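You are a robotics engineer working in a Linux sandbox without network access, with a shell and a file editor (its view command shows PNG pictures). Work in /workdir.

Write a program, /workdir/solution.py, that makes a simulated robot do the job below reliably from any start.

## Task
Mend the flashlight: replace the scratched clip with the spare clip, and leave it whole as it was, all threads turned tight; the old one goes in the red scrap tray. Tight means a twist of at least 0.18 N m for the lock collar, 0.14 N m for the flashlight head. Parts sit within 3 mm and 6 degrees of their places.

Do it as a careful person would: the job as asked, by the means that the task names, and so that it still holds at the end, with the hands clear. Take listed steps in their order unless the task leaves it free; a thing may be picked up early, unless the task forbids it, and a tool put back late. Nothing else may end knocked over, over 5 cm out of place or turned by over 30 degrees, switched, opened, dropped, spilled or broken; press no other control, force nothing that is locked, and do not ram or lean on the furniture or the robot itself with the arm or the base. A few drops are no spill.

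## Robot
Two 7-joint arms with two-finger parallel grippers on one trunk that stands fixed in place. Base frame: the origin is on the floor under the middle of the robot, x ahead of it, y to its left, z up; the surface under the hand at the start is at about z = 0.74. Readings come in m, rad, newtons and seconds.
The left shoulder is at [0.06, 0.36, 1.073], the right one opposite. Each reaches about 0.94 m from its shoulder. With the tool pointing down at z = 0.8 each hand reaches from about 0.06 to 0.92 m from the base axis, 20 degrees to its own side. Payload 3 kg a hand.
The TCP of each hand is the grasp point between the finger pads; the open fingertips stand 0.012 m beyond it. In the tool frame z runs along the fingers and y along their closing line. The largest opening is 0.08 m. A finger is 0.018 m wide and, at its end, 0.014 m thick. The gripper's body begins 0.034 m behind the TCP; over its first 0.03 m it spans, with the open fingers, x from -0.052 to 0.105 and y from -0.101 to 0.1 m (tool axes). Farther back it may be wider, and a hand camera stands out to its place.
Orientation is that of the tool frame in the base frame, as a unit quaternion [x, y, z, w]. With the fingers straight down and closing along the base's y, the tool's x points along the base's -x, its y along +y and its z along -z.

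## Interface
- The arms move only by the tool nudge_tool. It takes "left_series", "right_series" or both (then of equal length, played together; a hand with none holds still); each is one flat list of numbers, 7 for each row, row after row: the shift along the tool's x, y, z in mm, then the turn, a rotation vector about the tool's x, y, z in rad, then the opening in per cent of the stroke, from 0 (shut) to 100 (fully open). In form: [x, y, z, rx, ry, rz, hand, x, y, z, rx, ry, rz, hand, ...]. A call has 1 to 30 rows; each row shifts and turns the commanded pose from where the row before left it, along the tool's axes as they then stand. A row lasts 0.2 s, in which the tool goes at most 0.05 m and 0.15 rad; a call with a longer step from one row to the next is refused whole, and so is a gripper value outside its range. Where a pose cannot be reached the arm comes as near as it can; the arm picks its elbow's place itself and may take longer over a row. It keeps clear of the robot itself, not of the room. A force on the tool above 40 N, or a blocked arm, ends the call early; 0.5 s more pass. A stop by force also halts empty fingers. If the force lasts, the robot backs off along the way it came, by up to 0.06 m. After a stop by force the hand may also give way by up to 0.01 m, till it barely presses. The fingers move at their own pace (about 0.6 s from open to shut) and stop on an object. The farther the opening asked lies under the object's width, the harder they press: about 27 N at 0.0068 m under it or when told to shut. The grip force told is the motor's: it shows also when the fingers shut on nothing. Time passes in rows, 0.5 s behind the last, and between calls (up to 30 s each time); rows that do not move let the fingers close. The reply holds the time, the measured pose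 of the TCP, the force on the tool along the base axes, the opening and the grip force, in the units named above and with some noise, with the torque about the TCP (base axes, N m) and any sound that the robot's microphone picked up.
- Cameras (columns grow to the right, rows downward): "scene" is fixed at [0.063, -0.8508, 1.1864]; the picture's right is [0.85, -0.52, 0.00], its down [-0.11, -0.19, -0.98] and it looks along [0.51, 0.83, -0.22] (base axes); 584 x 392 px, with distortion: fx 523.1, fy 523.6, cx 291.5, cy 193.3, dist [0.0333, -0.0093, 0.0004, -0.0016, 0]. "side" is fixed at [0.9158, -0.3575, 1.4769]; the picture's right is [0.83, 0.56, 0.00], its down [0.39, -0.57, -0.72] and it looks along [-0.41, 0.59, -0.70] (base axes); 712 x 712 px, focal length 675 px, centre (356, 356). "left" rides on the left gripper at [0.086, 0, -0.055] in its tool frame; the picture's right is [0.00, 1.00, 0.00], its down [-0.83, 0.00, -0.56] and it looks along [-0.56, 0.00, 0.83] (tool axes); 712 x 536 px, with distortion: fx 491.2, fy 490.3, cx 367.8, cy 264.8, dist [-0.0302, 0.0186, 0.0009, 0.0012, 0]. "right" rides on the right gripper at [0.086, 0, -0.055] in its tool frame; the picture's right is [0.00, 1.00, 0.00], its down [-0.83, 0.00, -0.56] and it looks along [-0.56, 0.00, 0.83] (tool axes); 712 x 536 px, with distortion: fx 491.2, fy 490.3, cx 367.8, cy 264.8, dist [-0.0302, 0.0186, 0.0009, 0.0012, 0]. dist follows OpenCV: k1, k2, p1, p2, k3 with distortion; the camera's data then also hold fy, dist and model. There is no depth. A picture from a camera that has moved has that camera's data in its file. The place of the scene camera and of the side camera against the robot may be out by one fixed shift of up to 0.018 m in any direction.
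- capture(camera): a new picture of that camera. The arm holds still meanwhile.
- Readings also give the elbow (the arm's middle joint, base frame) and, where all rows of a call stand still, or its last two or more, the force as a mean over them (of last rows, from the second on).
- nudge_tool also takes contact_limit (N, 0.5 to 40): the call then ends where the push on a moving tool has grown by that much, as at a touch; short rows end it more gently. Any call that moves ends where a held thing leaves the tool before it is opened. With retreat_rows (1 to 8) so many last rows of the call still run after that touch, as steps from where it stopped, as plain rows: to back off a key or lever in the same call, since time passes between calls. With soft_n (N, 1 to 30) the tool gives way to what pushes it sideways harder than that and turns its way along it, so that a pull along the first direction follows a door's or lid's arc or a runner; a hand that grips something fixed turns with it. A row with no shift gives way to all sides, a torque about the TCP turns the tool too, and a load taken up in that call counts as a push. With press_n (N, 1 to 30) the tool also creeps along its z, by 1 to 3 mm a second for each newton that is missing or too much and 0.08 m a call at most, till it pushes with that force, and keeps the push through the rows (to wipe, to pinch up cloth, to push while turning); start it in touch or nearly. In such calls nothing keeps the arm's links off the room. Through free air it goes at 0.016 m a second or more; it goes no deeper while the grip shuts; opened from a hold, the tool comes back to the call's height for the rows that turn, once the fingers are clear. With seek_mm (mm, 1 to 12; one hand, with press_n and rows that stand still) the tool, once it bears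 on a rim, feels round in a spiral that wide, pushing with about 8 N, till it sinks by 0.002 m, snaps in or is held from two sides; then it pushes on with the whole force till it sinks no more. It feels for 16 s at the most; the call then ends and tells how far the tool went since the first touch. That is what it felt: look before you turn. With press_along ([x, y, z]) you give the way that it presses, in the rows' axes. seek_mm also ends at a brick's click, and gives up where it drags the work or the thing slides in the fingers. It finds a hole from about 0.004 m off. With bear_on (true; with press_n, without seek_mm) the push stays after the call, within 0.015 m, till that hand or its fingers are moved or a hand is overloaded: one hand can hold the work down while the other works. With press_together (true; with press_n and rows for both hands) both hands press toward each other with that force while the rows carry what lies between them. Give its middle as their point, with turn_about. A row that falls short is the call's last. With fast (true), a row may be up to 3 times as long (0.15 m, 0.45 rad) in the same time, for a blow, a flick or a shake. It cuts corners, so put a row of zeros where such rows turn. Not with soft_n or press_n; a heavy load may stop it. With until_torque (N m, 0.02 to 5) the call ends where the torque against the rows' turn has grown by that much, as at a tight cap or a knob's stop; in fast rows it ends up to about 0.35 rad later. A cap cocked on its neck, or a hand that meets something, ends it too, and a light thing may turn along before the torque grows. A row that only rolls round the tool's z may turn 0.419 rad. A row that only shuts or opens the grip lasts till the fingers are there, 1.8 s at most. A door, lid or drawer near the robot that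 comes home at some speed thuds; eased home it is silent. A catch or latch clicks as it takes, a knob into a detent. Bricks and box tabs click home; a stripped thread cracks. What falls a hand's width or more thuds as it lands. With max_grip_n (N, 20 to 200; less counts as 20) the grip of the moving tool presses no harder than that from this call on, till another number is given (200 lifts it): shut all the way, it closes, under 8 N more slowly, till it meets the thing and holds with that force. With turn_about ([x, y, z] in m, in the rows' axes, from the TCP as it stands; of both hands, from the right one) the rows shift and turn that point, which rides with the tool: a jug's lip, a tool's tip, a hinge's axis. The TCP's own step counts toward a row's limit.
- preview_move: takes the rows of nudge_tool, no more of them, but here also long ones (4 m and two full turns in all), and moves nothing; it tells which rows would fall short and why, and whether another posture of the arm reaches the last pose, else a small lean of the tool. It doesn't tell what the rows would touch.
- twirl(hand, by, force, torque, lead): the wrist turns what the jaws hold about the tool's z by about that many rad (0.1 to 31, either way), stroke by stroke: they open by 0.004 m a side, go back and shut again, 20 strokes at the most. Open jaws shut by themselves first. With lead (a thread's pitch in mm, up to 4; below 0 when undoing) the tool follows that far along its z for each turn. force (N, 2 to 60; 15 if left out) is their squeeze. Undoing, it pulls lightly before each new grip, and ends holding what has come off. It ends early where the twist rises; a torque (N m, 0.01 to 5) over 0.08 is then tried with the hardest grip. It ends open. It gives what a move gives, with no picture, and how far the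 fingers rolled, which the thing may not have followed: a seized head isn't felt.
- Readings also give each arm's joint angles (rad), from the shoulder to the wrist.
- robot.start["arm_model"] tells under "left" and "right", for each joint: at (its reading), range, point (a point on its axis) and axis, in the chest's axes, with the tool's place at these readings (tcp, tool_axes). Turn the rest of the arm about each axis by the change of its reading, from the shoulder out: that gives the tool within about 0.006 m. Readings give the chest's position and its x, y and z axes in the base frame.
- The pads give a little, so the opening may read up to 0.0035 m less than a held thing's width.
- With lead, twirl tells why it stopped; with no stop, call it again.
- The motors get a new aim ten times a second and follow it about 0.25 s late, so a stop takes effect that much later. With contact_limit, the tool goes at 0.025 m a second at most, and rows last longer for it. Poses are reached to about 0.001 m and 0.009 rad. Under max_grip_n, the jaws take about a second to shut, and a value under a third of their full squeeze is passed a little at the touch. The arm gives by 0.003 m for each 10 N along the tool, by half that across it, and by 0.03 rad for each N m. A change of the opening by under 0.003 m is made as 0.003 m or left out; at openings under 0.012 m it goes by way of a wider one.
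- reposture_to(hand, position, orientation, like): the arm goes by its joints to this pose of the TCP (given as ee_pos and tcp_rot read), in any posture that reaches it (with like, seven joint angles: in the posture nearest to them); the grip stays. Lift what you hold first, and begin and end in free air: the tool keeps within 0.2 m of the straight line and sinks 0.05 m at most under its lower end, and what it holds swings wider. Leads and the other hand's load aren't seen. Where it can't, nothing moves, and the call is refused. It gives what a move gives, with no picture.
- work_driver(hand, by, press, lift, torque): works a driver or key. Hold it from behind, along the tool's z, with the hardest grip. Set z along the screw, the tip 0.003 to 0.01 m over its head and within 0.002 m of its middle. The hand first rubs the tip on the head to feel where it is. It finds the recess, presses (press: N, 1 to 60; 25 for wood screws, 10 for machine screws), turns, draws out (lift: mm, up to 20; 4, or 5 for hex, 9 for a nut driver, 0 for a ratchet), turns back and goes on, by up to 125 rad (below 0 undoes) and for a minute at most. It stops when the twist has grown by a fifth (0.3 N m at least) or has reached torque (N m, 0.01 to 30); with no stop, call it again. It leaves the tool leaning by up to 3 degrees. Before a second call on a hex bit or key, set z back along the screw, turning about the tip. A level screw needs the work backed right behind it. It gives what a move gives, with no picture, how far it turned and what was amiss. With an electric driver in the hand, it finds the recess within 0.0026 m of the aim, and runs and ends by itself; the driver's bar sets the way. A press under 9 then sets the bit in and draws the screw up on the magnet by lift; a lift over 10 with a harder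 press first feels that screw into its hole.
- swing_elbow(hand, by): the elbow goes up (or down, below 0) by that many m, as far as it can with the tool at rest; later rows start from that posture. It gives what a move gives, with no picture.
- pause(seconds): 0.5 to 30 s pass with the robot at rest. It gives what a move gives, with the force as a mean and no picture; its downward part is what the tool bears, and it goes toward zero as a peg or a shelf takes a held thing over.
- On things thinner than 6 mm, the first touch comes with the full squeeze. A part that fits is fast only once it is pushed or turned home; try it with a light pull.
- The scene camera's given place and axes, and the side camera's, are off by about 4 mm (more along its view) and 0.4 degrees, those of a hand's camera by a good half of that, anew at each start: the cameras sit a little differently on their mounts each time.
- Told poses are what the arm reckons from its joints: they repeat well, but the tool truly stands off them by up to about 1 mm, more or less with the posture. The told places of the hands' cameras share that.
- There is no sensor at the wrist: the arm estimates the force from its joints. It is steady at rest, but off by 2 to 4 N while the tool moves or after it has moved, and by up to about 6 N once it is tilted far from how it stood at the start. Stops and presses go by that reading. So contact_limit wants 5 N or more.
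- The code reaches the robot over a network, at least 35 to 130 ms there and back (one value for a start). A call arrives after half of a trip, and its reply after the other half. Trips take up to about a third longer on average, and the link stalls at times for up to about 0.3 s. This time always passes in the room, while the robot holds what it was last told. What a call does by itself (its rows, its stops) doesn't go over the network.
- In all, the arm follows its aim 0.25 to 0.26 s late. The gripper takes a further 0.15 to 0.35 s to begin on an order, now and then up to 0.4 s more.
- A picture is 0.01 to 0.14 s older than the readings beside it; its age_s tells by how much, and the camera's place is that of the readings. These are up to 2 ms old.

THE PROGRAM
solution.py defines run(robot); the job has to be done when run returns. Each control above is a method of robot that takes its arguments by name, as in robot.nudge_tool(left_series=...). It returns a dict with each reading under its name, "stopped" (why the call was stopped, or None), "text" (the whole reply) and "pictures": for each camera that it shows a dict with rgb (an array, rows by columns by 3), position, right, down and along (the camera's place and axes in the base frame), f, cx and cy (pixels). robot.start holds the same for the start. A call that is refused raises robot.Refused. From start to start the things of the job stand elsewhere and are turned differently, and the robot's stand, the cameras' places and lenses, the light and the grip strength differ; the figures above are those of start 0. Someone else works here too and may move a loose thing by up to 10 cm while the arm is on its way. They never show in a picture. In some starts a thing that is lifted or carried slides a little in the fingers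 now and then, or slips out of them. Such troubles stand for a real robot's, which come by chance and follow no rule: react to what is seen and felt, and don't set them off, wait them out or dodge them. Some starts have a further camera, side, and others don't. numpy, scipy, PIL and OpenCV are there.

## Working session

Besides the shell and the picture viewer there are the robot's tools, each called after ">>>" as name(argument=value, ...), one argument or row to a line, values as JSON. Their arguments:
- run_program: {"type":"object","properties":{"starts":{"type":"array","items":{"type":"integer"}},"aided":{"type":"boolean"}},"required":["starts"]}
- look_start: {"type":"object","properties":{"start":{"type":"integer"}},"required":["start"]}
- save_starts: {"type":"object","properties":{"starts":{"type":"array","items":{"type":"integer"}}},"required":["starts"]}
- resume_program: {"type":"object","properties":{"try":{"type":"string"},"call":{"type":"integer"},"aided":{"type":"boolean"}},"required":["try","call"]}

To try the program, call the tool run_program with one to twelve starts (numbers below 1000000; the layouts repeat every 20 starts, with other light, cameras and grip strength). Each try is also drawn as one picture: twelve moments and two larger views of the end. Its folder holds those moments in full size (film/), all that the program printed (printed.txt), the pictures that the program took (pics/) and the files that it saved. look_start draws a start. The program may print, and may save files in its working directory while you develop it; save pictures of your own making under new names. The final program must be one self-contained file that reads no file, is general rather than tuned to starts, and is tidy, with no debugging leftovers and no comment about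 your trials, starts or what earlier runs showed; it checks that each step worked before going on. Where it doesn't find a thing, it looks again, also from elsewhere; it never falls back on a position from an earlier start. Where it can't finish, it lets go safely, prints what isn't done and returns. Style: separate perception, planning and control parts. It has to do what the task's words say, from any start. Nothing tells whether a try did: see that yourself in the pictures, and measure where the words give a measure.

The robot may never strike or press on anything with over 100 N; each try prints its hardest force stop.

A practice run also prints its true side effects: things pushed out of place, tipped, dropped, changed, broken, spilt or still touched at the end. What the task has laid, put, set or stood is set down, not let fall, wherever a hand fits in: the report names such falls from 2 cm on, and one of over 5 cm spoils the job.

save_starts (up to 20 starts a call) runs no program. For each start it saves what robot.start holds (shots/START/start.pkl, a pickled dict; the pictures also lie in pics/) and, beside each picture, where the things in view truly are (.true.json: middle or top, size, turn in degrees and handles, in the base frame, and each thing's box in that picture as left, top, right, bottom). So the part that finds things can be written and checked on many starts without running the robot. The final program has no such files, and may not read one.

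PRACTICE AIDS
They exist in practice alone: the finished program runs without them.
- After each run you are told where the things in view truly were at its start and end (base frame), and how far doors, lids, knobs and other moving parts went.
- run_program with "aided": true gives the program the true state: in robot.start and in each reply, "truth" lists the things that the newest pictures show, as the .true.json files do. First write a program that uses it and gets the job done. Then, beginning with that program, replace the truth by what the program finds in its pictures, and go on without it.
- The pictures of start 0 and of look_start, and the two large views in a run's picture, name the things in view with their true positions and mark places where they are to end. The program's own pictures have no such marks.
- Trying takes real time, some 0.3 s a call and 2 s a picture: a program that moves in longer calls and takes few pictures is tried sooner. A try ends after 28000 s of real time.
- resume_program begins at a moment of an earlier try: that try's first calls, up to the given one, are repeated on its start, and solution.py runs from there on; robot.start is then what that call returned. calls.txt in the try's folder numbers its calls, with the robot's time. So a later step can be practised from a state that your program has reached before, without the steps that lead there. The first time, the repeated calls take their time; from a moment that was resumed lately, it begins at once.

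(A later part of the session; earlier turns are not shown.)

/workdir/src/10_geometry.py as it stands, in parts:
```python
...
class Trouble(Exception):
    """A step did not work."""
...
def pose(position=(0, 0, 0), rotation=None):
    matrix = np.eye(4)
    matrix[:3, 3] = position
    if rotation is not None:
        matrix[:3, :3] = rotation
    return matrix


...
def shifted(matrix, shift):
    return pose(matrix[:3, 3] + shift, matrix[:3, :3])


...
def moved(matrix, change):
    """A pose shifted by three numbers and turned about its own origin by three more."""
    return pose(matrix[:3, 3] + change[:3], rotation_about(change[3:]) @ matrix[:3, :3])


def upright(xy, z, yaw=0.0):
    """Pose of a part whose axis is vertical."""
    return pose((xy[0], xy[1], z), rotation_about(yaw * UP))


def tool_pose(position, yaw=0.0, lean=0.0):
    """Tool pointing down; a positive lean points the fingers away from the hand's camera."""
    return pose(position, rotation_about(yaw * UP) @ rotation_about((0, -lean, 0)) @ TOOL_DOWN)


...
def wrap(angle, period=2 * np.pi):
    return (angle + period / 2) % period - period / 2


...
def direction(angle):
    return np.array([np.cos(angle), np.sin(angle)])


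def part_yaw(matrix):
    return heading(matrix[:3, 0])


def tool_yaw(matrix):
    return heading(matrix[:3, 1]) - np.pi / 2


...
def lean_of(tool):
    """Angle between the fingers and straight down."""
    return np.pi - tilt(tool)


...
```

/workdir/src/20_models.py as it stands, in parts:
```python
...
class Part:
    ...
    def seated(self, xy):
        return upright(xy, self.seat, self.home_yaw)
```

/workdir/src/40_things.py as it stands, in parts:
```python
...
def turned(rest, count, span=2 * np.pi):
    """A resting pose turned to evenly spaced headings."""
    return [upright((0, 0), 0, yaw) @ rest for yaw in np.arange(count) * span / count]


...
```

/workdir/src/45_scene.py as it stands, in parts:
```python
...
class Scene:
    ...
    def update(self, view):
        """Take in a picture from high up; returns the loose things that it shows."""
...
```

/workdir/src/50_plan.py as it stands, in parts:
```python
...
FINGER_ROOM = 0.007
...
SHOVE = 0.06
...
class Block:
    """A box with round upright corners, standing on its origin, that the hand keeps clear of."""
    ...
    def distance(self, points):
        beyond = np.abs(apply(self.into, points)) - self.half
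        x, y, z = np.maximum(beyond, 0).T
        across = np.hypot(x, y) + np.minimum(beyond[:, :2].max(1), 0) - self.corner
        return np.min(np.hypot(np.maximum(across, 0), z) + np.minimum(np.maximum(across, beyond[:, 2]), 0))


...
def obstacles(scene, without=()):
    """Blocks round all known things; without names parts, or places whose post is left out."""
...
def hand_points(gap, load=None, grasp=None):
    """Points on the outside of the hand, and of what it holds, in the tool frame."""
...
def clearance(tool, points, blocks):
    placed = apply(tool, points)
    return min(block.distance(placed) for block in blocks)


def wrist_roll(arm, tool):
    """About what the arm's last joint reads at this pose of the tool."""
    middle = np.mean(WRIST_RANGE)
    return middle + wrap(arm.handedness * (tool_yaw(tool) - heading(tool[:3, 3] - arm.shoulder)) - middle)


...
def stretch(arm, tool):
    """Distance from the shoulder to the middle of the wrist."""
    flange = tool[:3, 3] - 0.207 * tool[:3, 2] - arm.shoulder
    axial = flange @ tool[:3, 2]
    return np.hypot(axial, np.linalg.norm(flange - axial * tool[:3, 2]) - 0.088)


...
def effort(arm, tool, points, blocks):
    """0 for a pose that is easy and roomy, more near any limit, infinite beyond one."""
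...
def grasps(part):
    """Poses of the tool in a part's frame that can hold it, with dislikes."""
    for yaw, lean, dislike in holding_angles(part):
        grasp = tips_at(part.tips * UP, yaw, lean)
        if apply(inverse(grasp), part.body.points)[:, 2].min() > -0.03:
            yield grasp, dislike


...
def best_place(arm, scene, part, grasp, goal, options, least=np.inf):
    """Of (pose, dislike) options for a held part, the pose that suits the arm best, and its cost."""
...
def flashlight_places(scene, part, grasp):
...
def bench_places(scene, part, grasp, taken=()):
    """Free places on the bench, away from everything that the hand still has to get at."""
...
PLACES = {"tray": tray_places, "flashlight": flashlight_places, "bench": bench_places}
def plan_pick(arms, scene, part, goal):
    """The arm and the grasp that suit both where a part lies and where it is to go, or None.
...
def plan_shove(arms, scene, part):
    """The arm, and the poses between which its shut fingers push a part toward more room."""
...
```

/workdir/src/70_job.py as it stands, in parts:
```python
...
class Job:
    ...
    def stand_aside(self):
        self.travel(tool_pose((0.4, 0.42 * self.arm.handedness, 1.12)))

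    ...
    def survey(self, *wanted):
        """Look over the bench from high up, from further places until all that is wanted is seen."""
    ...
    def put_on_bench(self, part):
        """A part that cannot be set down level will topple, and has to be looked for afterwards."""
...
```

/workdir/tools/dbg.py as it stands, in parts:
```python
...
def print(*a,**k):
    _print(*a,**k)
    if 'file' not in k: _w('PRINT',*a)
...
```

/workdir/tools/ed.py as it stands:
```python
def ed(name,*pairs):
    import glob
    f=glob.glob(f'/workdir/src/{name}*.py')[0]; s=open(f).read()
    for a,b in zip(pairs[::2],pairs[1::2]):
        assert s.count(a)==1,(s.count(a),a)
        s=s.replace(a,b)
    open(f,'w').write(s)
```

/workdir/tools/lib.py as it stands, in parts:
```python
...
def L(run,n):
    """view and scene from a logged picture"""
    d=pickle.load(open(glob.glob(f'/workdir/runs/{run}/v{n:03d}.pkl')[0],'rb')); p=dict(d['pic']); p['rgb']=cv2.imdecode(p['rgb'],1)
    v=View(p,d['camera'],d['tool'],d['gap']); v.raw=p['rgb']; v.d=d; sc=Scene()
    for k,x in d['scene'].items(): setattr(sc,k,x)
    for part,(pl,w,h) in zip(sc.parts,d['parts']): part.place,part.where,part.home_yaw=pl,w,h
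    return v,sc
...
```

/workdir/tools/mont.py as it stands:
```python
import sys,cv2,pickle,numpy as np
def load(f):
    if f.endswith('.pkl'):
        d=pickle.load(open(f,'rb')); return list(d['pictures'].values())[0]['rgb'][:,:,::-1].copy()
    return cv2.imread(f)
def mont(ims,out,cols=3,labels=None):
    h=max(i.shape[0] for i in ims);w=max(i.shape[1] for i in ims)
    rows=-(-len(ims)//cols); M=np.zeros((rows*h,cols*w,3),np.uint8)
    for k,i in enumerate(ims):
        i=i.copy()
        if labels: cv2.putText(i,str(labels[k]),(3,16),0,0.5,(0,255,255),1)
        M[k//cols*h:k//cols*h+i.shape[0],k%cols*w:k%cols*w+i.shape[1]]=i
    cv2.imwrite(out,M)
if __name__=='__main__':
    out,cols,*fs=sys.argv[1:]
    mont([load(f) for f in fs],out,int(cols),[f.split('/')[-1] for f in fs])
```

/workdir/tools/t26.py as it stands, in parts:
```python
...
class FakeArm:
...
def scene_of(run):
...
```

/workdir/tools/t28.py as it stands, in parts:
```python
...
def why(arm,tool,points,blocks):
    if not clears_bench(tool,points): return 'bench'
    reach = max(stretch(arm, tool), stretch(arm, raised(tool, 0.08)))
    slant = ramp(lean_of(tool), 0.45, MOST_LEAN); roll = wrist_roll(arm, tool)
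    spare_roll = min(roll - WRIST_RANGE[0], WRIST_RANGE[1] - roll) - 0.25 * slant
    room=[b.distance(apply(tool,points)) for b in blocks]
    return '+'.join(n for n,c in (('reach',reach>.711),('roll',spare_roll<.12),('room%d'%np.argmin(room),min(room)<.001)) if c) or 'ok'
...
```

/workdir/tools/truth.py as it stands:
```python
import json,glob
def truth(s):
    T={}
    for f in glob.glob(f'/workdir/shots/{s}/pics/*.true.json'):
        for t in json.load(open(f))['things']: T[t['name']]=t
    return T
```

>>> run_program(
  starts=[58,59,60,61,62,63,64,65,66,67,68,69],
  aided=true,
)

```text
start 58: the program ran to its end; ended at 513 s after 302 calls; force stops 0; side effects: none; picture: runs/028_start58/film.png
truly, at the start (base frame, m): flashlight barrel middle [0.755, 0.07, 0.809], turned -90.0 degrees; spare clip middle [0.833, -0.058, 0.79], turned -127.0 degrees; grip ring middle [0.755, 0.07, 0.853], turned -90.0 degrees; lanyard ring middle [0.755, 0.065, 0.86], turned -90.0 degrees; lamp module middle [0.755, 0.07, 0.879], turned -90.0 degrees; lock collar middle [0.755, 0.07, 0.871], turned -90.0 degrees; flashlight head middle [0.755, 0.07, 0.887], turned -90.0 degrees; scratched clip middle [0.753, 0.07, 0.819], turned -90.0 degrees; red scrap tray top [0.66, -0.08, 0.744], turned -90.0 degrees; scrap tray middle [0.66, -0.08, 0.752], turned -90.0 degrees
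truly, at the end (base frame, m): flashlight barrel middle [0.755, 0.07, 0.809], turned -91.0 degrees; spare clip middle [0.753, 0.069, 0.819], turned -89.0 degrees; grip ring middle [0.755, 0.07, 0.853], turned -89.0 degrees; lanyard ring middle [0.755, 0.064, 0.86], turned -90.0 degrees; lamp module middle [0.755, 0.07, 0.879], turned 34.0 degrees; lock collar middle [0.755, 0.07, 0.871], turned 35.0 degrees; flashlight head middle [0.755, 0.07, 0.887], turned 35.0 degrees; scratched clip middle [0.666, -0.08, 0.746], turned 90.0 degrees; red scrap tray top [0.661, -0.08, 0.744], turned -90.0 degrees; scrap tray middle [0.661, -0.08, 0.752], turned -90.0 degrees; clip peg middle [0.835, -0.059, 0.781], turned -127.0 degrees
The flashlight is mended.

start 59: the program ran to its end; ended at 652 s after 313 calls; force stops 0; side effects: none; picture: runs/028_start59/film.png
truly, at the start (base frame, m): flashlight barrel middle [0.755, 0.02, 0.809], turned -90.0 degrees; spare clip middle [0.736, -0.117, 0.79], turned -123.0 degrees; grip ring middle [0.755, 0.02, 0.853], turned -90.0 degrees; lanyard ring middle [0.755, 0.015, 0.86], turned -90.0 degrees; lamp module middle [0.755, 0.02, 0.879], turned -90.0 degrees; lock collar middle [0.755, 0.02, 0.871], turned -90.0 degrees; flashlight head middle [0.755, 0.02, 0.887], turned -90.0 degrees; scratched clip middle [0.753, 0.02, 0.819], turned -90.0 degrees; red scrap tray top [0.656, 0.045, 0.744], turned -1.0 degrees; clip peg middle [0.737, -0.118, 0.781], turned -123.0 degrees; scrap tray middle [0.656, 0.045, 0.752], turned -1.0 degrees
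truly, at the end (base frame, m): 
Trying again: the hand finds no way to put the grip ring on the flashlight.
Trying again: the hand finds no way to put the grip ring on the flashlight.
Trying again: the hand finds no way to put the grip ring on the flashlight.
Trying again: the hand finds no way to put the grip ring on the flashlight.
Trying again: the hand finds no way to put the grip ring on the flashlight.
Trying again: the hand finds no way to put the grip ring on the flashlight.
Trying again: the hand finds no way to put the grip ring on the flashlight.
Stopped: the hand finds no way to put the grip ring on the flashlight. Not done: put back the grip ring; put back the lanyard ring; put back the top; screw the top tight; see that the scratched clip is still in the tray; see that clip and lanyard eye point as they did.

start 60: the program ran to its end; ended at 481 s after 270 calls; force stops 0; side effects: none; picture: runs/028_start60/film.png
truly, at the start (base frame, m): flashlight barrel middle [0.705, 0.17, 0.809], turned -90.0 degrees; spare clip middle [0.731, 0.042, 0.79], turned -112.0 degrees; grip ring middle [0.705, 0.17, 0.853], turned -90.0 degrees; lanyard ring middle [0.705, 0.165, 0.86], turned -90.0 degrees; lamp module middle [0.705, 0.17, 0.879], turned -90.0 degrees; lock collar middle [0.705, 0.17, 0.871], turned -90.0 degrees; flashlight head middle [0.705, 0.17, 0.887], turned -90.0 degrees; scratched clip middle [0.703, 0.17, 0.819], turned -90.0 degrees; red scrap tray top [0.61, 0.02, 0.744], turned -90.0 degrees; scrap tray middle [0.61, 0.02, 0.752], turned -90.0 degrees; clip peg middle [0.733, 0.041, 0.781], turned -112.0 degrees; plinth middle [0.83, -0.225, 0.754], turned -97.0 degrees; short ruler middle [0.807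, -0.385, 0.826], turned -90.0 degrees
truly, at the end (base frame, m): flashlight barrel middle [0.705, 0.17, 0.809], turned -91.0 degrees; spare clip middle [0.704, 0.169, 0.819], turned -90.0 degrees; grip ring middle [0.706, 0.17, 0.853], turned -89.0 degrees; lanyard ring middle [0.706, 0.164, 0.86], turned -91.0 degrees; lamp module middle [0.705, 0.17, 0.879], turned 31.0 degrees; lock collar middle [0.705, 0.17, 0.871], turned 31.0 degrees; flashlight head middle [0.705, 0.17, 0.887], turned 31.0 degrees; scratched clip middle [0.617, 0.02, 0.746], turned 90.0 degrees; red scrap tray top [0.611, 0.02, 0.744], turned -90.0 degrees; clip peg middle [0.733, 0.041, 0.781], turned -112.0 degrees; scrap tray middle [0.611, 0.02, 0.752], turned -90.0 degrees; leaflet middle [0.911, 0.063, 0.873], turned -91.0 degrees
The flashlight is mended.

start 61: the program ran to its end; ended at 551 s after 338 calls; force stops 0; side effects: none; picture: runs/028_start61/film.png
truly, at the start (base frame, m): flashlight barrel middle [0.755, 0.07, 0.809], turned -90.0 degrees; spare clip middle [0.774, -0.141, 0.79], turned -107.0 degrees; grip ring middle [0.755, 0.07, 0.853], turned -90.0 degrees; lanyard ring middle [0.755, 0.065, 0.86], turned -90.0 degrees; lamp module middle [0.755, 0.07, 0.879], turned -90.0 degrees; lock collar middle [0.755, 0.07, 0.871], turned -90.0 degrees; flashlight head middle [0.755, 0.07, 0.887], turned -90.0 degrees; scratched clip middle [0.753, 0.07, 0.819], turned -90.0 degrees; red scrap tray top [0.682, -0.031, 0.744], turned 169.0 degrees; clip peg middle [0.776, -0.141, 0.781], turned -107.0 degrees
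truly, at the end (base frame, m): flashlight barrel middle [0.755, 0.07, 0.809], turned -91.0 degrees; spare clip middle [0.753, 0.069, 0.819], turned -87.0 degrees; grip ring middle [0.754, 0.069, 0.853], turned -88.0 degrees; lanyard ring middle [0.756, 0.065, 0.86], turned -88.0 degrees; lamp module middle [0.755, 0.07, 0.879], turned 22.0 degrees; lock collar middle [0.755, 0.07, 0.871], turned 21.0 degrees; flashlight head middle [0.755, 0.07, 0.887], turned 21.0 degrees; scratched clip middle [0.682, -0.022, 0.746], turned 179.0 degrees; red scrap tray top [0.682, -0.03, 0.744], turned 169.0 degrees; scrap tray middle [0.682, -0.03, 0.752], turned 169.0 degrees; clip peg middle [0.776, -0.141, 0.781], turned -107.0 degrees; leaflet middle [0.984, -0.014, 0.873], turned -97.0 degrees
The flashlight is mended.

start 62: the program ran to its end; ended at 463 s after 258 calls; force stops 0; side effects: none; picture: runs/028_start62/film.png
truly, at the start (base frame, m): flashlight barrel middle [0.755, 0.17, 0.809], turned -90.0 degrees; spare clip middle [0.803, 0.076, 0.79], turned -104.0 degrees; grip ring middle [0.755, 0.17, 0.853], turned -90.0 degrees; lanyard ring middle [0.755, 0.165, 0.86], turned -90.0 degrees; lamp module middle [0.755, 0.17, 0.879], turned -90.0 degrees; lock collar middle [0.755, 0.17, 0.871], turned -90.0 degrees; flashlight head middle [0.755, 0.17, 0.887], turned -90.0 degrees; scratched clip middle [0.753, 0.17, 0.819], turned -90.0 degrees; red scrap tray top [0.66, 0.02, 0.744], turned -90.0 degrees; scrap tray middle [0.66, 0.02, 0.752], turned -90.0 degrees
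truly, at the end (base frame, m): flashlight barrel middle [0.755, 0.17, 0.809], turned -91.0 degrees; spare clip middle [0.753, 0.171, 0.819], turned -91.0 degrees; grip ring middle [0.755, 0.171, 0.853], turned -91.0 degrees; lanyard ring middle [0.755, 0.166, 0.86], turned -90.0 degrees; lamp module middle [0.755, 0.169, 0.879], turned 21.0 degrees; lock collar middle [0.755, 0.17, 0.871], turned 19.0 degrees; flashlight head middle [0.755, 0.17, 0.887], turned 19.0 degrees; scratched clip middle [0.667, 0.02, 0.746], turned 90.0 degrees; red scrap tray top [0.66, 0.02, 0.744], turned -90.0 degrees; clip peg middle [0.805, 0.075, 0.781], turned -104.0 degrees; scrap tray middle [0.66, 0.02, 0.752], turned -90.0 degrees
The flashlight is mended.

start 63: the program ran to its end; ended at 538 s after 315 calls; force stops 0; side effects: none; picture: runs/028_start63/film.png
truly, at the start (base frame, m): flashlight barrel middle [0.755, 0.07, 0.809], turned -90.0 degrees; spare clip middle [0.773, -0.165, 0.79], turned -66.0 degrees; grip ring middle [0.755, 0.07, 0.853], turned -90.0 degrees; lanyard ring middle [0.755, 0.065, 0.86], turned -90.0 degrees; lamp module middle [0.755, 0.07, 0.879], turned -90.0 degrees; lock collar middle [0.755, 0.07, 0.871], turned -90.0 degrees; flashlight head middle [0.755, 0.07, 0.887], turned -90.0 degrees; scratched clip middle [0.753, 0.07, 0.819], turned -90.0 degrees; red scrap tray top [0.66, -0.08, 0.744], turned -90.0 degrees; scrap tray middle [0.66, -0.08, 0.752], turned -90.0 degrees; clip peg middle [0.775, -0.165, 0.781], turned -66.0 degrees
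truly, at the end (base frame, m): flashlight barrel middle [0.755, 0.07, 0.809], turned -91.0 degrees; spare clip middle [0.753, 0.069, 0.819], turned -91.0 degrees; grip ring middle [0.756, 0.069, 0.853], turned -89.0 degrees; lanyard ring middle [0.755, 0.064, 0.86], turned -91.0 degrees; lamp module middle [0.755, 0.07, 0.879], turned 15.0 degrees; lock collar middle [0.755, 0.07, 0.871], turned 16.0 degrees; flashlight head middle [0.755, 0.07, 0.887], turned 16.0 degrees; scratched clip middle [0.668, -0.079, 0.746], turned 90.0 degrees; red scrap tray top [0.661, -0.08, 0.744], turned -90.0 degrees; scrap tray middle [0.661, -0.08, 0.752], turned -90.0 degrees; clip peg middle [0.775, -0.165, 0.781], turned -66.0 degrees; leaflet middle [0.98, -0.057, 0.873], turned -94.0 degrees
Trying again: the left arm was stopped: stopped in row 5 (left hand): the held thing left the tool; the commanded pose is now the measured one.
The flashlight is mended.

start 64: the program ran to its end; ended at 470 s after 272 calls; force stops 0; side effects: none; picture: runs/028_start64/film.png
truly, at the start (base frame, m): flashlight barrel middle [0.755, -0.03, 0.809], turned -90.0 degrees; spare clip middle [0.819, -0.199, 0.79], turned -83.0 degrees; grip ring middle [0.755, -0.03, 0.853], turned -90.0 degrees; lanyard ring middle [0.755, -0.035, 0.86], turned -90.0 degrees; lamp module middle [0.755, -0.03, 0.879], turned -90.0 degrees; lock collar middle [0.755, -0.03, 0.871], turned -90.0 degrees; flashlight head middle [0.755, -0.03, 0.887], turned -90.0 degrees; scratched clip middle [0.753, -0.03, 0.819], turned -90.0 degrees; red scrap tray top [0.655, -0.017, 0.744], turned -20.0 degrees; clip peg middle [0.82, -0.199, 0.781], turned -83.0 degrees; scrap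 tray middle [0.655, -0.017, 0.752], turned -20.0 degrees
truly, at the end (base frame, m): flashlight barrel middle [0.755, -0.03, 0.809], turned -91.0 degrees; spare clip middle [0.753, -0.03, 0.819], turned -90.0 degrees; grip ring middle [0.755, -0.031, 0.853], turned -88.0 degrees; lanyard ring middle [0.754, -0.036, 0.86], turned -91.0 degrees; lamp module middle [0.755, -0.03, 0.879], turned -178.0 degrees; lock collar middle [0.755, -0.03, 0.871], turned -174.0 degrees; flashlight head middle [0.755, -0.03, 0.887], turned -174.0 degrees; scratched clip middle [0.665, -0.038, 0.746], turned 44.0 degrees; red scrap tray top [0.656, -0.019, 0.744], turned -20.0 degrees; scrap tray middle [0.656, -0.019, 0.752], turned -20.0 degrees; clip peg middle [0.82, -0.199, 0.781], turned -83.0 degrees; leaflet middle [1.008, -0.039, 0.873], turned -85.0 degrees
The flashlight is mended.

start 65: the program ran to its end; ended at 520 s after 322 calls; force stops 0; side effects: none; picture: runs/028_start65/film.png
truly, at the start (base frame, m): flashlight barrel middle [0.755, 0.02, 0.809], turned -90.0 degrees; spare clip middle [0.805, -0.084, 0.79], turned -65.0 degrees; grip ring middle [0.755, 0.02, 0.853], turned -90.0 degrees; lanyard ring middle [0.755, 0.015, 0.86], turned -90.0 degrees; lamp module middle [0.755, 0.02, 0.879], turned -90.0 degrees; lock collar middle [0.755, 0.02, 0.871], turned -90.0 degrees; flashlight head middle [0.755, 0.02, 0.887], turned -90.0 degrees; scratched clip middle [0.753, 0.02, 0.819], turned -90.0 degrees; red scrap tray top [0.677, -0.073, 0.744], turned 78.0 degrees
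truly, at the end (base frame, m): flashlight barrel middle [0.755, 0.02, 0.809], turned -91.0 degrees; spare clip middle [0.753, 0.019, 0.819], turned -92.0 degrees; grip ring middle [0.756, 0.02, 0.853], turned -91.0 degrees; lanyard ring middle [0.755, 0.014, 0.86], turned -90.0 degrees; lamp module middle [0.755, 0.02, 0.879], turned 41.0 degrees; lock collar middle [0.755, 0.02, 0.871], turned 39.0 degrees; flashlight head middle [0.755, 0.02, 0.887], turned 39.0 degrees; scratched clip middle [0.684, -0.075, 0.746], turned 75.0 degrees; red scrap tray top [0.677, -0.073, 0.744], turned 78.0 degrees; scrap tray middle [0.677, -0.073, 0.752], turned 78.0 degrees; clip peg middle [0.807, -0.083, 0.781], turned -65.0 degrees
The flashlight is mended.

start 66: the program ran to its end; ended at 533 s after 334 calls; force stops 0; side effects: none; picture: runs/028_start66/film.png
truly, at the start (base frame, m): flashlight barrel middle [0.605, 0.02, 0.809], turned -90.0 degrees; spare clip middle [0.548, -0.113, 0.79], turned -67.0 degrees; grip ring middle [0.605, 0.02, 0.853], turned -90.0 degrees; lanyard ring middle [0.605, 0.015, 0.86], turned -90.0 degrees; lamp module middle [0.605, 0.02, 0.879], turned -90.0 degrees; lock collar middle [0.605, 0.02, 0.871], turned -90.0 degrees; flashlight head middle [0.605, 0.02, 0.887], turned -90.0 degrees; scratched clip middle [0.603, 0.02, 0.819], turned -90.0 degrees; red scrap tray top [0.691, -0.005, 0.744], turned 100.0 degrees; clip peg middle [0.55, -0.112, 0.781], turned -67.0 degrees; plinth middle [0.73, -0.375, 0.754], turned -97.0 degrees; scrap tray middle [0.691, -0.005, 0.752], turned 100.0 degrees; plinth middle [0.715, -0.445, 0.754], turned -86.0 degrees; short ruler middle [0.707, -0.535,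 0.826], turned -90.0 degrees; leaflet middle [0.862, -0.026, 0.873], turned -89.0 degrees; plinth middle [0.815, -0.375, 0.754], turned -88.0 degrees
truly, at the end (base frame, m): flashlight barrel middle [0.605, 0.02, 0.809], turned -91.0 degrees; spare clip middle [0.604, 0.021, 0.819], turned -91.0 degrees; grip ring middle [0.605, 0.021, 0.853], turned -91.0 degrees; lanyard ring middle [0.605, 0.016, 0.86], turned -90.0 degrees; lamp module middle [0.606, 0.02, 0.879], turned 102.0 degrees; lock collar middle [0.605, 0.02, 0.871], turned 106.0 degrees; flashlight head middle [0.605, 0.02, 0.887], turned 106.0 degrees; scratched clip middle [0.682, -0.02, 0.76], turned 92.0 degrees; red scrap tray top [0.69, -0.006, 0.744], turned 99.0 degrees; clip peg middle [0.55, -0.112, 0.781], turned -67.0 degrees; scrap tray middle [0.69, -0.006, 0.752], turned 99.0 degrees; short ruler middle [0.707, -0.535, 0.826], turned -90.0 degrees; leaflet middle [0.862, -0.026, 0.873], turned -89.0 degrees
The flashlight is mended.

start 67: the program ran to its end; ended at 492 s after 281 calls; force stops 0; side effects: none; picture: runs/028_start67/film.png
truly, at the start (base frame, m): flashlight barrel middle [0.755, 0.12, 0.809], turned -90.0 degrees; spare clip middle [0.798, -0.049, 0.79], turned -82.0 degrees; grip ring middle [0.755, 0.12, 0.853], turned -90.0 degrees; lanyard ring middle [0.755, 0.115, 0.86], turned -90.0 degrees; lamp module middle [0.755, 0.12, 0.879], turned -90.0 degrees; lock collar middle [0.755, 0.12, 0.871], turned -90.0 degrees; flashlight head middle [0.755, 0.12, 0.887], turned -90.0 degrees; scratched clip middle [0.753, 0.12, 0.819], turned -90.0 degrees; red scrap tray top [0.66, -0.03, 0.744], turned -90.0 degrees; scrap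 tray middle [0.66, -0.03, 0.752], turned -90.0 degrees; clip peg middle [0.8, -0.049, 0.781], turned -82.0 degrees
truly, at the end (base frame, m): flashlight barrel middle [0.755, 0.12, 0.809], turned -91.0 degrees; spare clip middle [0.754, 0.12, 0.819], turned -90.0 degrees; grip ring middle [0.755, 0.12, 0.853], turned -92.0 degrees; lanyard ring middle [0.755, 0.115, 0.86], turned -91.0 degrees; lamp module middle [0.755, 0.12, 0.879], turned 53.0 degrees; lock collar middle [0.755, 0.12, 0.871], turned 49.0 degrees; flashlight head middle [0.755, 0.12, 0.887], turned 49.0 degrees; scratched clip middle [0.666, -0.031, 0.746], turned 90.0 degrees; red scrap tray top [0.66, -0.03, 0.744], turned -90.0 degrees; scrap tray middle [0.66, -0.03, 0.752], turned -90.0 degrees; clip peg middle [0.8, -0.049, 0.781], turned -82.0 degrees
The flashlight is mended.

start 68: the program ran to its end; ended at 532 s after 318 calls; force stops 0; side effects: none; picture: runs/028_start68/film.png
truly, at the start (base frame, m): flashlight barrel middle [0.755, 0.02, 0.809], turned -90.0 degrees; spare clip middle [0.796, -0.178, 0.79], turned -120.0 degrees; grip ring middle [0.755, 0.02, 0.853], turned -90.0 degrees; lanyard ring middle [0.755, 0.015, 0.86], turned -90.0 degrees; lamp module middle [0.755, 0.02, 0.879], turned -90.0 degrees; lock collar middle [0.755, 0.02, 0.871], turned -90.0 degrees; flashlight head middle [0.755, 0.02, 0.887], turned -90.0 degrees; scratched clip middle [0.753, 0.02, 0.819], turned -90.0 degrees; red scrap tray top [0.66, -0.13, 0.744], turned -90.0 degrees; scrap tray middle [0.66, -0.13, 0.752], turned -90.0 degrees
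truly, at the end (base frame, m): flashlight barrel middle [0.755, 0.02, 0.809], turned -91.0 degrees; spare clip middle [0.754, 0.02, 0.819], turned -89.0 degrees; grip ring middle [0.755, 0.02, 0.853], turned -92.0 degrees; lanyard ring middle [0.756, 0.014, 0.86], turned -90.0 degrees; lamp module middle [0.755, 0.02, 0.879], turned 40.0 degrees; lock collar middle [0.755, 0.02, 0.871], turned 39.0 degrees; flashlight head middle [0.755, 0.02, 0.887], turned 39.0 degrees; scratched clip middle [0.667, -0.13, 0.746], turned 97.0 degrees; red scrap tray top [0.66, -0.13, 0.744], turned -90.0 degrees; scrap tray middle [0.66, -0.13, 0.752], turned -90.0 degrees; clip peg middle [0.798, -0.179, 0.781], turned -120.0 degrees
The flashlight is mended.

start 69: the program ran to its end; ended at 524 s after 335 calls; force stops 0; side effects: none; picture: runs/028_start69/film.png
truly, at the start (base frame, m): flashlight barrel middle [0.755, 0.17, 0.809], turned -90.0 degrees; spare clip middle [0.836, 0.057, 0.79], turned -127.0 degrees; grip ring middle [0.755, 0.17, 0.853], turned -90.0 degrees; lanyard ring middle [0.755, 0.165, 0.86], turned -90.0 degrees; lamp module middle [0.755, 0.17, 0.879], turned -90.0 degrees; lock collar middle [0.755, 0.17, 0.871], turned -90.0 degrees; flashlight head middle [0.755, 0.17, 0.887], turned -90.0 degrees; scratched clip middle [0.753, 0.17, 0.819], turned -90.0 degrees; red scrap tray top [0.66, 0.02, 0.744], turned -90.0 degrees; scrap tray middle [0.66, 0.02, 0.752], turned -90.0 degrees
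truly, at the end (base frame, m): flashlight barrel middle [0.755, 0.17, 0.809], turned -91.0 degrees; spare clip middle [0.754, 0.17, 0.819], turned -89.0 degrees; grip ring middle [0.756, 0.17, 0.853], turned -91.0 degrees; lanyard ring middle [0.756, 0.166, 0.86], turned -91.0 degrees; lamp module middle [0.755, 0.17, 0.879], turned 14.0 degrees; lock collar middle [0.755, 0.17, 0.871], turned 14.0 degrees; flashlight head middle [0.755, 0.17, 0.887], turned 14.0 degrees; scratched clip middle [0.668, 0.019, 0.746], turned 90.0 degrees; red scrap tray top [0.66, 0.02, 0.744], turned -90.0 degrees; scrap tray middle [0.66, 0.02, 0.752], turned -90.0 degrees; clip peg middle [0.838, 0.056, 0.781], turned -127.0 degrees
The flashlight is mended.
```

```bash
cd /workdir; n=$(grep -n "PRINT" runs/028_start59/log.txt | head -1 | cut -d: -f1); sed -n "$((n-22)),$((n+14))p" runs/028_start59/log.txt | cut -c1-230; tail -12 runs/028_start59/log.txt | cut -c1-200
```

```text
#146 t281 r travel<look_down_on<look_round<calibrate<use<take [749.9 16.3 940.6] y-40.2 l4.2 gap79.9 G0 Fz -0.4 Tz 0.03  
      look v033 #147 look_down_on<look_round<calibrate<use<take 
#148 t285 r travel<look_down_on<look_round<calibrate<use<take [753.7 17.7 905.8] y28.7 l4.7 gap79.9 G0 Fz 1.1 Tz 0.25  
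      look v034 #149 look_down_on<look_round<calibrate<use<take 
#150 t288 r travel<look_down_on<look_round<calibrate<use<take [749.9 17.0 941.3] y97.4 l4.6 gap79.9 G0 Fz -1.2 Tz -0.06  
      look v035 #151 look_down_on<look_round<calibrate<use<take 
#152 t292 r travel<look_down_on<look_round<calibrate<use<take [752.8 17.7 905.9] y166.3 l4.6 gap79.9 G0 Fz 0.4 Tz 0.23  
      look v036 #153 look_down_on<look_round<calibrate<use<take 
      calibrate (array([ 0.4, -1.9,  4.1]), array([-1.3,  1.1,  0.7]), 0.96)
#154 t296 r travel<look_down_on<inspect<take [616.8 -62.0 802.7] y100.3 l0.2 gap79.9 G0 Fz 0.3 Tz 0.21  
      look v037 #155 look_down_on<inspect<take 
      find_part ('grip ring', '[616.9 -59.6 740.0] y-94.8 t0.0')
#156 t298 r travel<close_on<take [616.9 -59.6 797.3] y100.3 l0.3 gap56.0 G0 Fz -0.3 Tz 0.17  
#157 t301 r lower<close_on<take [617.1 -59.8 755.3] y100.3 l0.3 gap56.0 G0 Fz -0.2 Tz 0.36  
#158 t302 r close_on<take [617.3 -59.4 752.9] y100.3 l0.3 gap56.0 G0 Fz -0.3 Tz 0.33  
#159 t304 r set_fingers<close_on<take [617.2 -59.3 752.8] y100.3 l0.3 gap40.3 G26 Fz -0.5 Tz 0.22  
#160 t305 r lift<take [616.8 -58.9 764.2] y100.3 l0.1 gap40.3 G26 Fz -1.8 Tz -0.12  
      choose_place ('flashlight', '[755.3 20.3 849.0] y2.1 t0.0', 'tool', '[755.0 20.2 861.8] y-162.9 l0.3')
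#161 t310 r travel<put_on_flashlight<put [762.8 -4.3 949.7] y-163.4 l0.3 gap40.3 G26 Fz -0.1 Tz -0.01  
      look v038 #162 check_load<put_on_flashlight<put grip ring [0.763, -0.005, 0.941] y-90.0 t0
      fit_grasp grip ring sup 0.98 change mm [-0.2 -0.1 -0. ] deg [-0.1  0.7 -0.1] -> [762.9 -4.1 936.9] y1.6 t0.8
      measure_axis (True, array([755.5,  20.5]))
PRINT Trying again: the hand finds no way to put the grip ring on the flashlight.
#163 t312 r retreat<back_off [763.4 -4.7 1009.2] y-162.9 l0.3 gap40.3 G26 Fz -0.8 Tz 0.27  
#164 t319 r travel<look_down_on<overviews<survey [652.6 -15.7 1115.8] y0.1 l12.8 gap40.3 G26 Fz -1.0 Tz 0.1  
#165 t320 r travel<look_down_on<overviews<survey [652.6 -15.8 1115.8] y0.1 l12.8 gap40.3 G26 Fz -0.9 Tz 0.1  
      look v039 #166 look_down_on<overviews<survey grip ring [0.651, -0.016, 1.107] y74.0 t13
      find_part ('top', '[797.6 174.2 740.0] y0.3 t0.0')
      find_part ('lanyard ring', '[708.8 174.9 740.0] y90.6 t0.0')
      find_tray [658.0 45.6 740.0] y-1.5 t0.0
      choose_place ('bench', '[617.0 -59.5 740.1] y-95.0 t0.2', 'tool', '[616.8 -59.6 752.8] y100.0 l0.9')
#167 t325 r travel<hover_over<put_on_bench<put [618.2 -60.0 812.6] y99.5 l0.9 gap40.3 G26 Fz 0.0 Tz 0.34  
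      look v040 #168 check_load<hover_over<put_on_bench<put grip ring [0.618, -0.06, 0.804] y173.0 t1
      fit_grasp grip ring sup 0.95 change mm [-0.2  0.   0.1] deg [ 0.  -0.3 -0. ] -> [618.3 -59.8 799.7] y-95.4 t0.3
#169 t327 r travel<put_on_bench<put [615.9 -59.7 793.4] y100.1 l0.8 gap40.3 G26 Fz 0.0 Tz 0.38  
#170 t331 r lower<set_down<put_on_bench<put [616.5 -60.5 752.8] y100.1 l0.8 gap40.5 G26 Fz -1.0 Tz 0.32 STOP the force on the tool changed by as much as was asked; the c 
#171 t332 r set_fingers<let_go<put_on_bench<put [616.5 -60.6 752.8] y100.1 l0.8 gap54.5 G0 Fz -1.0 Tz 0.32  
#306 t634 r set_fingers<close_on<take [617.9 -61.2 752.4] y100.1 l0.2 gap40.3 G26 Fz 0.6 Tz 0.21  
#307 t635 r lift<take [617.9 -61.6 764.7] y100.1 l0.2 gap40.3 G25 Fz -1.4 Tz -0.15  
      choose_place ('flashlight', '[755.5 20.3 849.0] y2.1 t0.0', 'tool', '[755.9 20.5 861.4] y-163.1 l0.2')
#308 t640 r travel<put_on_flashlight<put [763.2 -3.9 950.0] y-163.0 l0.3 gap40.3 G26 Fz 0.1 Tz 0.04  
      look v073 #309 check_load<put_on_flashlight<put grip ring [0.762, -0.004, 0.941] y-91.0 t0
      fit_grasp grip ring sup 0.99 change mm [-0.2 -0.2  0. ] deg [-0.   1.2 -0. ] -> [762.5 -3.9 937.6] y2.2 t1.3
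      measure_axis (True, array([755.3,  20.1]))
#310 t642 r retreat<back_off<give_up [762.7 -3.3 1010.0] y-163.0 l0.3 gap40.3 G26 Fz -1.5 Tz 0.05  
#311 t649 r lower<give_up [763.4 -3.1 884.4] y-163.0 l0.3 gap40.3 G26 Fz -0.4 Tz 0.22 STOP the force on the tool changed by as much as was asked; the c 
#312 t650 r set_fingers<back_off<give_up [763.3 -3.1 884.4] y-163.0 l0.3 gap56.3 G0 Fz -0.3 Tz 0.2  
#313 t652 r retreat<back_off<give_up [762.9 -2.7 944.6] y-163.0 l0.3 gap56.3 G0 Fz -0.9 Tz 0.23  
PRINT Stopped: the hand finds no way to put the grip ring on the flashlight. Not done: put back the grip ring; put back the lanyard ring; put back the top; screw the top tight; see that the scratched 
```

```bash
cd /workdir; grep -n "plan_pick\|choose_place" runs/028_start59/log.txt | head -16 | cut -c1-200; cd tools; cat t26.py | head -50; cat > t56.py <<'E'
from t28 import *
v,sc=L('028_start59',32); sc.update(v)
print([(p.name,p.place) for p in sc.parts],sc.card is not None)
part=sc.grip
for arm in [FakeArm('left'),FakeArm('right')]:
    points=hand_points(part.width+2*FINGER_ROOM); blocks=obstacles(sc,(part,part.place))
    for g,dis in grasps(part):
        t=part.where@g
        e=effort(arm,t,points,blocks)
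        if dis<1:
            w=flashlight_places(sc,part,g)[0][0]
            print(arm.side,round(np.degrees(wrap(tool_yaw(t)))),round(np.degrees(lean_of(t))),why(arm,t,points,blocks),round(e,2),'|',why(arm,w@g,points,obstacles(sc,(part,'flashlight'))),round(wrist_roll(arm,t),2),round(wrist_roll(arm,w@g),2),round(stretch(arm,t),3))
E
python3 t56.py
```

```text
60:      choose_place ('bench', '[796.3 173.7 740.0] y0.0 t0.0', 'tool', '[796.3 173.7 772.3] y0.0 l0.0')
74:      plan_pick ('lanyard ring', 'left', '[0.0 0.0 12.7] y-90.0 l0.0', 'world', '[754.9 19.1 869.7] y-89.7 l0.0')
92:      choose_place ('bench', '[708.9 173.8 740.0] y89.9 t0.2', 'tool', '[709.0 173.8 753.6] y0.0 l0.2')
107:      plan_pick ('grip ring', 'left', '[0.0 0.0 12.3] y15.0 l0.0', 'world', '[755.4 19.3 861.3] y15.6 l0.0')
121:      choose_place ('bench', '[616.8 -60.9 740.0] y-95.1 t0.1', 'tool', '[616.9 -61.2 752.5] y-80.0 l0.1')
137:      plan_pick ('scratched clip', 'left', '[-1.4 -0.0 7.1] y0.0 l20.0', 'world', '[754.0 19.1 852.1] y0.6 l20.0')
151:      choose_place ('tray', '[642.8 42.6 779.4] y-150.0 t35.5', 'tool', '[640.2 41.1 786.4] y-150.0 l15.4')
177:      plan_pick ('spare clip', 'left', '[-1.2 -0.3 8.5] y15.0 l18.0', 'world', '[736.0 -119.5 824.5] y-17.8 l18.0')
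188:      choose_place ('flashlight', '[755.2 19.1 845.0] y2.1 t0.0', 'tool', '[753.9 18.8 853.9] y17.2 l18.0')
193:      choose_place ('flashlight', '[755.3 19.1 845.0] y2.1 t0.0', 'tool', '[753.7 18.7 854.2] y17.9 l17.7')
219:      plan_pick ('grip ring', 'right', '[0.0 0.0 12.3] y-165.0 l0.0', 'world', '[616.6 -61.7 752.3] y100.2 l0.0')
239:      choose_place ('flashlight', '[755.3 20.3 849.0] y2.1 t0.0', 'tool', '[755.0 20.2 861.8] y-162.9 l0.3')
252:      choose_place ('bench', '[617.0 -59.5 740.1] y-95.0 t0.2', 'tool', '[616.8 -59.6 752.8] y100.0 l0.9')
266:      plan_pick ('grip ring', 'right', '[0.0 0.0 12.3] y-165.0 l0.0', 'world', '[616.9 -60.9 752.3] y100.2 l0.0')
275:      choose_place ('flashlight', '[755.5 20.5 849.0] y2.1 t0.0', 'tool', '[756.0 20.6 861.7] y-162.8 l0.1')
288:      choose_place ('bench', '[616.9 -59.5 740.0] y-95.0 t0.1', 'tool', '[616.9 -60.4 752.6] y100.0 l1.0')
from lib import *
import time,re
class FakeArm:
    def __init__(s,side): s.side=side; s.handedness=1 if side=='left' else -1; s.shoulder=np.array([.06,.36*s.handedness,1.073]); s.tool=tool_pose((.57,.04,1.12)); s.missed=[]; s.gap=.05
def scene_of(run):
    ns=views_before(run,'plan_pick'); 
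    # first overview with tray and peg known
    for n in range(6,12):
        v,sc=L(run,n)
        if v.tool[2,3]>1.05:
            sc.update(v)
            if sc.tray is not None and sc.peg is not None: return v,sc
    return None,None
def show(g): return 'yaw %.0f lean %.0f'%(np.degrees(wrap(tool_yaw(g))),np.degrees(lean_of(g)))
if __name__=='__main__':
  for run in sys.argv[1:]:
    v,sc=scene_of(run)
    if sc is None: print(run,'none'); continue
    print(run,sc.axis.round(3),'tray',(sc.tray[:2,3]-sc.axis).round(3),'peg',(sc.peg[:2,3]-sc.axis).round(3),round(np.degrees(part_yaw(sc.peg))))
    for p in sc.parts[:4]: p.place='flashlight'; p.where=p.seated(sc.axis)
    arms=[FakeArm('left'),FakeArm('right')]; arms.sort(key=lambda a:distance(a.shoulder,sc.fixture[:3,3]))
    for part,goal in ((sc.top,'bench'),(sc.lanyard,'bench'),(sc.grip,'bench'),(sc.old,'tray'),(sc.spare,'flashlight'),(sc.grip,'flashlight'),(sc.lanyard,'flashlight'),(sc.top,'flashlight')):
        t0=time.process_time()
        try:
            arm,g=plan_pick(arms,sc,part,goal); t1=time.process_time(); part.place='hand'
            w,c=best_place(arm,sc,part,g,goal,PLACES[goal](sc,part,g))
            print('  ',part.name,goal,arm.side,show(g),None if w is None else ((w[:2,3]-sc.axis).round(3),round(np.degrees(tilt(w))),show(w@g)),'cost %.2f'%c,'%.1fs %.1fs'%(t1-t0,time.process_time()-t1))
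            part.where=w; part.place=goal
        except Trouble as e: print('  ',e); part.place=goal; part.where=part.seated(sc.axis)
[('top', 'bench'), ('lanyard ring', 'bench'), ('grip ring', 'bench'), ('scratched clip', 'tray'), ('spare clip', 'flashlight')] True
left -80 0 room14 inf | ok -0.74 0.75 0.621
left -80 10 room14 inf | ok -0.74 0.75 0.598
left -50 0 room14 inf | ok -0.22 1.28 0.621
left -50 10 room14 inf | ok -0.22 1.28 0.59
left -20 0 room14 inf | ok 0.3 1.8 0.621
left -20 10 room14 inf | ok 0.3 1.8 0.591
left 10 0 room14 inf | roll 0.83 2.32 0.621
left 10 10 ok 3.82 | reach+roll 0.83 2.33 0.6
left 40 0 ok 0.99 | roll 1.35 -3.43 0.621
left 40 10 ok 0.96 | reach+roll 1.35 -3.43 0.615
left 70 0 roll inf | ok 1.87 -2.91 0.621
left 70 10 roll inf | reach 1.88 -2.91 0.632
left 100 0 roll inf | ok -3.89 -2.39 0.621
left 100 10 roll inf | reach -3.88 -2.39 0.647
left 130 0 room14 inf | ok -3.36 -1.86 0.621
left 130 10 ok 4.61 | ok -3.36 -1.86 0.655
left 160 0 room14 inf | ok -2.84 -1.34 0.621
left 160 10 room6 inf | ok -2.84 -1.34 0.654
left -170 0 room14 inf | ok -2.31 -0.82 0.621
left -170 10 room14 inf | ok -2.32 -0.82 0.645
left -140 0 room14 inf | ok -1.79 -0.29 0.621
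left -140 10 room14 inf | ok -1.79 -0.29 0.629
left -110 0 room14 inf | ok -1.27 0.23 0.621
left -110 10 room14 inf | ok -1.27 0.23 0.612
right -80 0 roll+room14 inf | ok 1.88 0.2 0.555
right -80 10 roll+room14 inf | ok 1.89 0.2 0.567
right -50 0 room14 inf | ok 1.36 -0.32 0.555
right -50 10 room14 inf | ok 1.36 -0.32 0.55
right -20 0 room14 inf | ok 0.84 -0.85 0.555
right -20 10 room14 inf | ok 0.84 -0.85 0.535
right 10 0 room14 inf | ok 0.31 -1.37 0.555
right 10 10 ok 3.82 | ok 0.31 -1.37 0.526
right 40 0 ok 0.99 | ok -0.21 -1.89 0.555
right 40 10 ok 0.96 | reach -0.21 -1.89 0.525
right 70 0 ok 0.85 | ok -0.73 -2.42 0.555
right 70 10 ok 0.86 | reach -0.73 -2.42 0.533
right 100 0 ok 0.0 | ok -1.26 -2.94 0.555
right 100 10 ok 0.52 | reach -1.26 -2.94 0.546
right 130 0 room14 inf | roll -1.78 -3.46 0.555
right 130 10 ok 3.05 | reach+roll -1.78 -3.46 0.563
right 160 0 room14 inf | roll -2.3 2.3 0.555
right 160 10 room6 inf | reach+roll -2.31 2.3 0.579
right -170 0 room14 inf | ok -2.83 1.77 0.555
right -170 10 room14 inf | reach -2.83 1.77 0.588
right -140 0 room14 inf | ok -3.35 1.25 0.555
right -140 10 room14 inf | ok -3.35 1.25 0.589
right -110 0 roll+room14 inf | ok -3.88 0.72 0.555
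right -110 10 roll+room14 inf | ok -3.87 0.73 0.581
```

```bash
cd /workdir/tools; python3 - <<'E'
from ed import ed
ed('50','''                       Block(scene.tray @ pose((0, 0.049 * side, 0)), 0.055, 0.008, 0.025)]
''','''                       Block(scene.tray @ pose((0, 0.049 * side, 0)), 0.055, 0.008, 0.025)]
        if scene.old.place == "flashlight" and "tray" not in without:  # room for the clip that is to come
            blocks.append(Block(scene.tray, 0.055, 0.045, 0.06))
''',
'''    rests = [(rest, dislike) for lying, dislike in set_downs(part, grasp, BENCH) for rest in turned(lying, 18)]
    options = []
    for radius in (0.11, 0.135, 0.16):''','''    rests = [(rest, dislike + 0.3 * abs(wrap(part_yaw(rest) - part.home_yaw)))
             for lying, dislike in set_downs(part, grasp, BENCH) for rest in turned(lying, 18)]
    options = []
    for radius in (0.11, 0.135, 0.16, 0.19, 0.22):''')
ed('70','''        if where is None:
            raise Trouble(f"the hand finds no way to put the {self.held.name} on the {goal}")
''','''        if where is None:
            self.arm.missed += [place @ self.grasp for place, _ in options if goal == "flashlight"]
            raise Trouble(f"the hand finds no way to put the {self.held.name} on the {goal}")
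''',
'''            if self.held:
                self.put_on_bench(self.held)
            self.stand_aside()
        except Trouble:''','''            if self.held:
                self.survey()
                self.put_on_bench(self.held)
            self.stand_aside()
        except Trouble:''')
E
cat > t57.py <<'E'
# planning-level Monte Carlo of the whole job
from t28 import *
import lib,os
G=sys.modules['lib'].__dict__
real_bare=G['is_bare']
def sim(run,seed,disturb):
    rng=np.random.default_rng(seed)
    v,sc=scene_of(run)
    if sc is None: return None
    orig=[(sc.tray[:2,3].copy(),.08),(sc.peg[:2,3].copy(),.05)]; cache={}
    def bare(view,xy,radius,hidden_by=(),least_seen=.95):
        key=(tuple(np.round(xy,4)),radius)
        if key not in cache: cache[key]=real_bare(view,xy,radius,hidden_by,least_seen)
        pts=np.array([[*xy,BENCH+.002]])
        return cache[key] and clearance(np.eye(4),pts,obstacles(sc,()))>radius*.8
    G['is_bare']=bare
    for p in sc.parts[:4]: p.place='flashlight'; p.where=p.seated(sc.axis)
    arms=[FakeArm('left'),FakeArm('right')]; arms.sort(key=lambda a:distance(a.shoulder,sc.fixture[:3,3]))
    cur=arms[0]; notes=[]; when=rng.integers(1,8) if disturb else -1
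    for i,(part,goal) in enumerate(((sc.top,'bench'),(sc.lanyard,'bench'),(sc.grip,'bench'),(sc.old,'tray'),(sc.spare,'flashlight'),(sc.grip,'flashlight'),(sc.lanyard,'flashlight'),(sc.top,'flashlight'))):
        if i==when:
            things=[p for p in sc.parts if p.place=='bench']
            if things:
                p=things[rng.integers(len(things))]
                for _ in range(100):
                    w=upright(p.where[:2,3]+rng.uniform(.03,.1)*direction(rng.uniform(0,6.28)),BENCH,part_yaw(p.where))
                    if clearance(w,p.body.points[::7],obstacles(sc,(p,)))>.01: p.where=w; notes.append('mv %s %s'%(p.name[:4],((w[:2,3]-sc.axis)*1000).round())); break
        for act in range(8):
            if part.place==goal: break
            if part is sc.top and part.place=='flashlight': arm=arms[0]; g=tool_pose((0,0,.033))
            else:
                order=sorted(arms,key=lambda a:a is not cur); pick=plan_pick(order,sc,part,goal)
                if pick is None:
                    try: arm,st,en=plan_shove(order,sc,part)
                    except Trouble: return 'STUCK '+part.name,notes
                    w=en[:3,3]-st[:3,3]; part.where=shifted(part.where,w/np.linalg.norm(w)*SHOVE); notes.append('shove '+part.name[:4]); cur=arm; continue
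                arm,g=pick; arm.tool=part.where@g
            if arm is not cur: notes.append('%s>%s'%(part.name[:4],arm.side[0]))
            cur=arm; part.place='hand'
            w,c=best_place(arm,sc,part,g,goal,PLACES[goal](sc,part,g)); dest=goal
            g=g@moved(np.eye(4),np.r_[rng.normal(0,.0003,3),0,rng.normal(0,.015),0])
            if w is not None and goal=='flashlight':
                w2,_=best_place(arm,sc,part,g,goal,[(w,0)])
                if w2 is None: arm.missed.append(w@g); w=None; notes.append('miss')
            if w is None:
                dest='bench'; notes.append('via '+part.name[:4]); w,c=best_place(arm,sc,part,g,'bench',bench_places(sc,part,g))
                if w is None: return 'NOBENCH '+part.name,notes
            if dest=='bench': w=upright(w[:2,3],BENCH,part_yaw(w)); notes.append('%s(%.0f,%.0f,%.0f°)'%(part.name[0],*(1000*(w[:2,3]-sc.axis)),np.degrees(part_yaw(w))))
            part.where,part.place=w,dest; arm.tool=tool_pose((.6,.0,1.12))
        else: return 'LOOP '+part.name,notes
    return 'ok',notes
if __name__=='__main__':
    for run in sys.argv[3:]:
        for seed in range(int(sys.argv[2])):
            t0=time.process_time(); r=sim(run,seed+int(run.split('start')[1])*100,int(sys.argv[1]))
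            if r: print(run[4:],r[0],' '.join(r[1]),'%.0fs'%(time.process_time()-t0),flush=True)
E
timeout 570 python3 t57.py 0 1 028_start{58..69} 027_start{50..57}
```

```text
start58 ok t(-95,55,-20°) l(38,133,-22°) g(-49,184,5°) spar>r grip>l 3s
start59 ok t(41,155,0°) l(-58,217,10°) g(-156,-156,5°) 7s
start60 ok t(78,78,0°) l(-66,120,-2°) g(-155,41,5°) 4s
start61 ok t(-95,95,0°) l(43,158,-2°) g(-49,184,5°) spar>r grip>l 5s
start62 ok t(-95,55,-20°) l(38,133,-22°) g(-49,184,5°) 4s
start63 ok t(-95,55,-20°) l(38,133,-22°) g(-49,184,5°) spar>r grip>l 3s
start64 ok t(-156,-156,0°) l(-153,160,-30°) g(-57,-213,35°) 8s
start65 ok t(-68,117,0°) l(39,134,-50°) g(-165,95,5°) spar>r lany>l 3s
start66 ok t(-95,95,0°) l(1,165,-10°) g(95,165,5°) 6s
start67 ok t(-95,55,-20°) l(38,133,-22°) g(-49,184,5°) 3s
start68 ok t(-95,55,-20°) l(29,111,-10°) g(-49,184,5°) spar>r grip>l 3s
start69 ok t(-95,55,-20°) l(59,97,-42°) g(-41,155,5°) 4s
start50 ok t(-95,55,-20°) l(38,133,-22°) g(-49,184,5°) spar>r grip>l 3s
start51 ok t(78,78,0°) l(2,193,-2°) g(-110,191,5°) scra>r grip>l 7s
start52 ok t(-95,55,-20°) l(1,140,-10°) g(95,165,5°) 6s
start53 ok t(-106,28,0°) l(28,111,10°) g(-80,139,25°) spar>r lany>l 2s
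start54 ok t(-68,117,0°) l(43,158,-2°) g(-165,95,5°) 4s
start55 ok t(-95,95,0°) l(43,158,-2°) g(-49,184,5°) spar>r grip>l 3s
start56 ok t(-95,55,-20°) l(38,133,-22°) g(-49,184,5°) spar>r grip>l 3s
start57 ok t(-106,-28,0°) l(-114,118,10°) g(-134,-134,-45°) 4s
```

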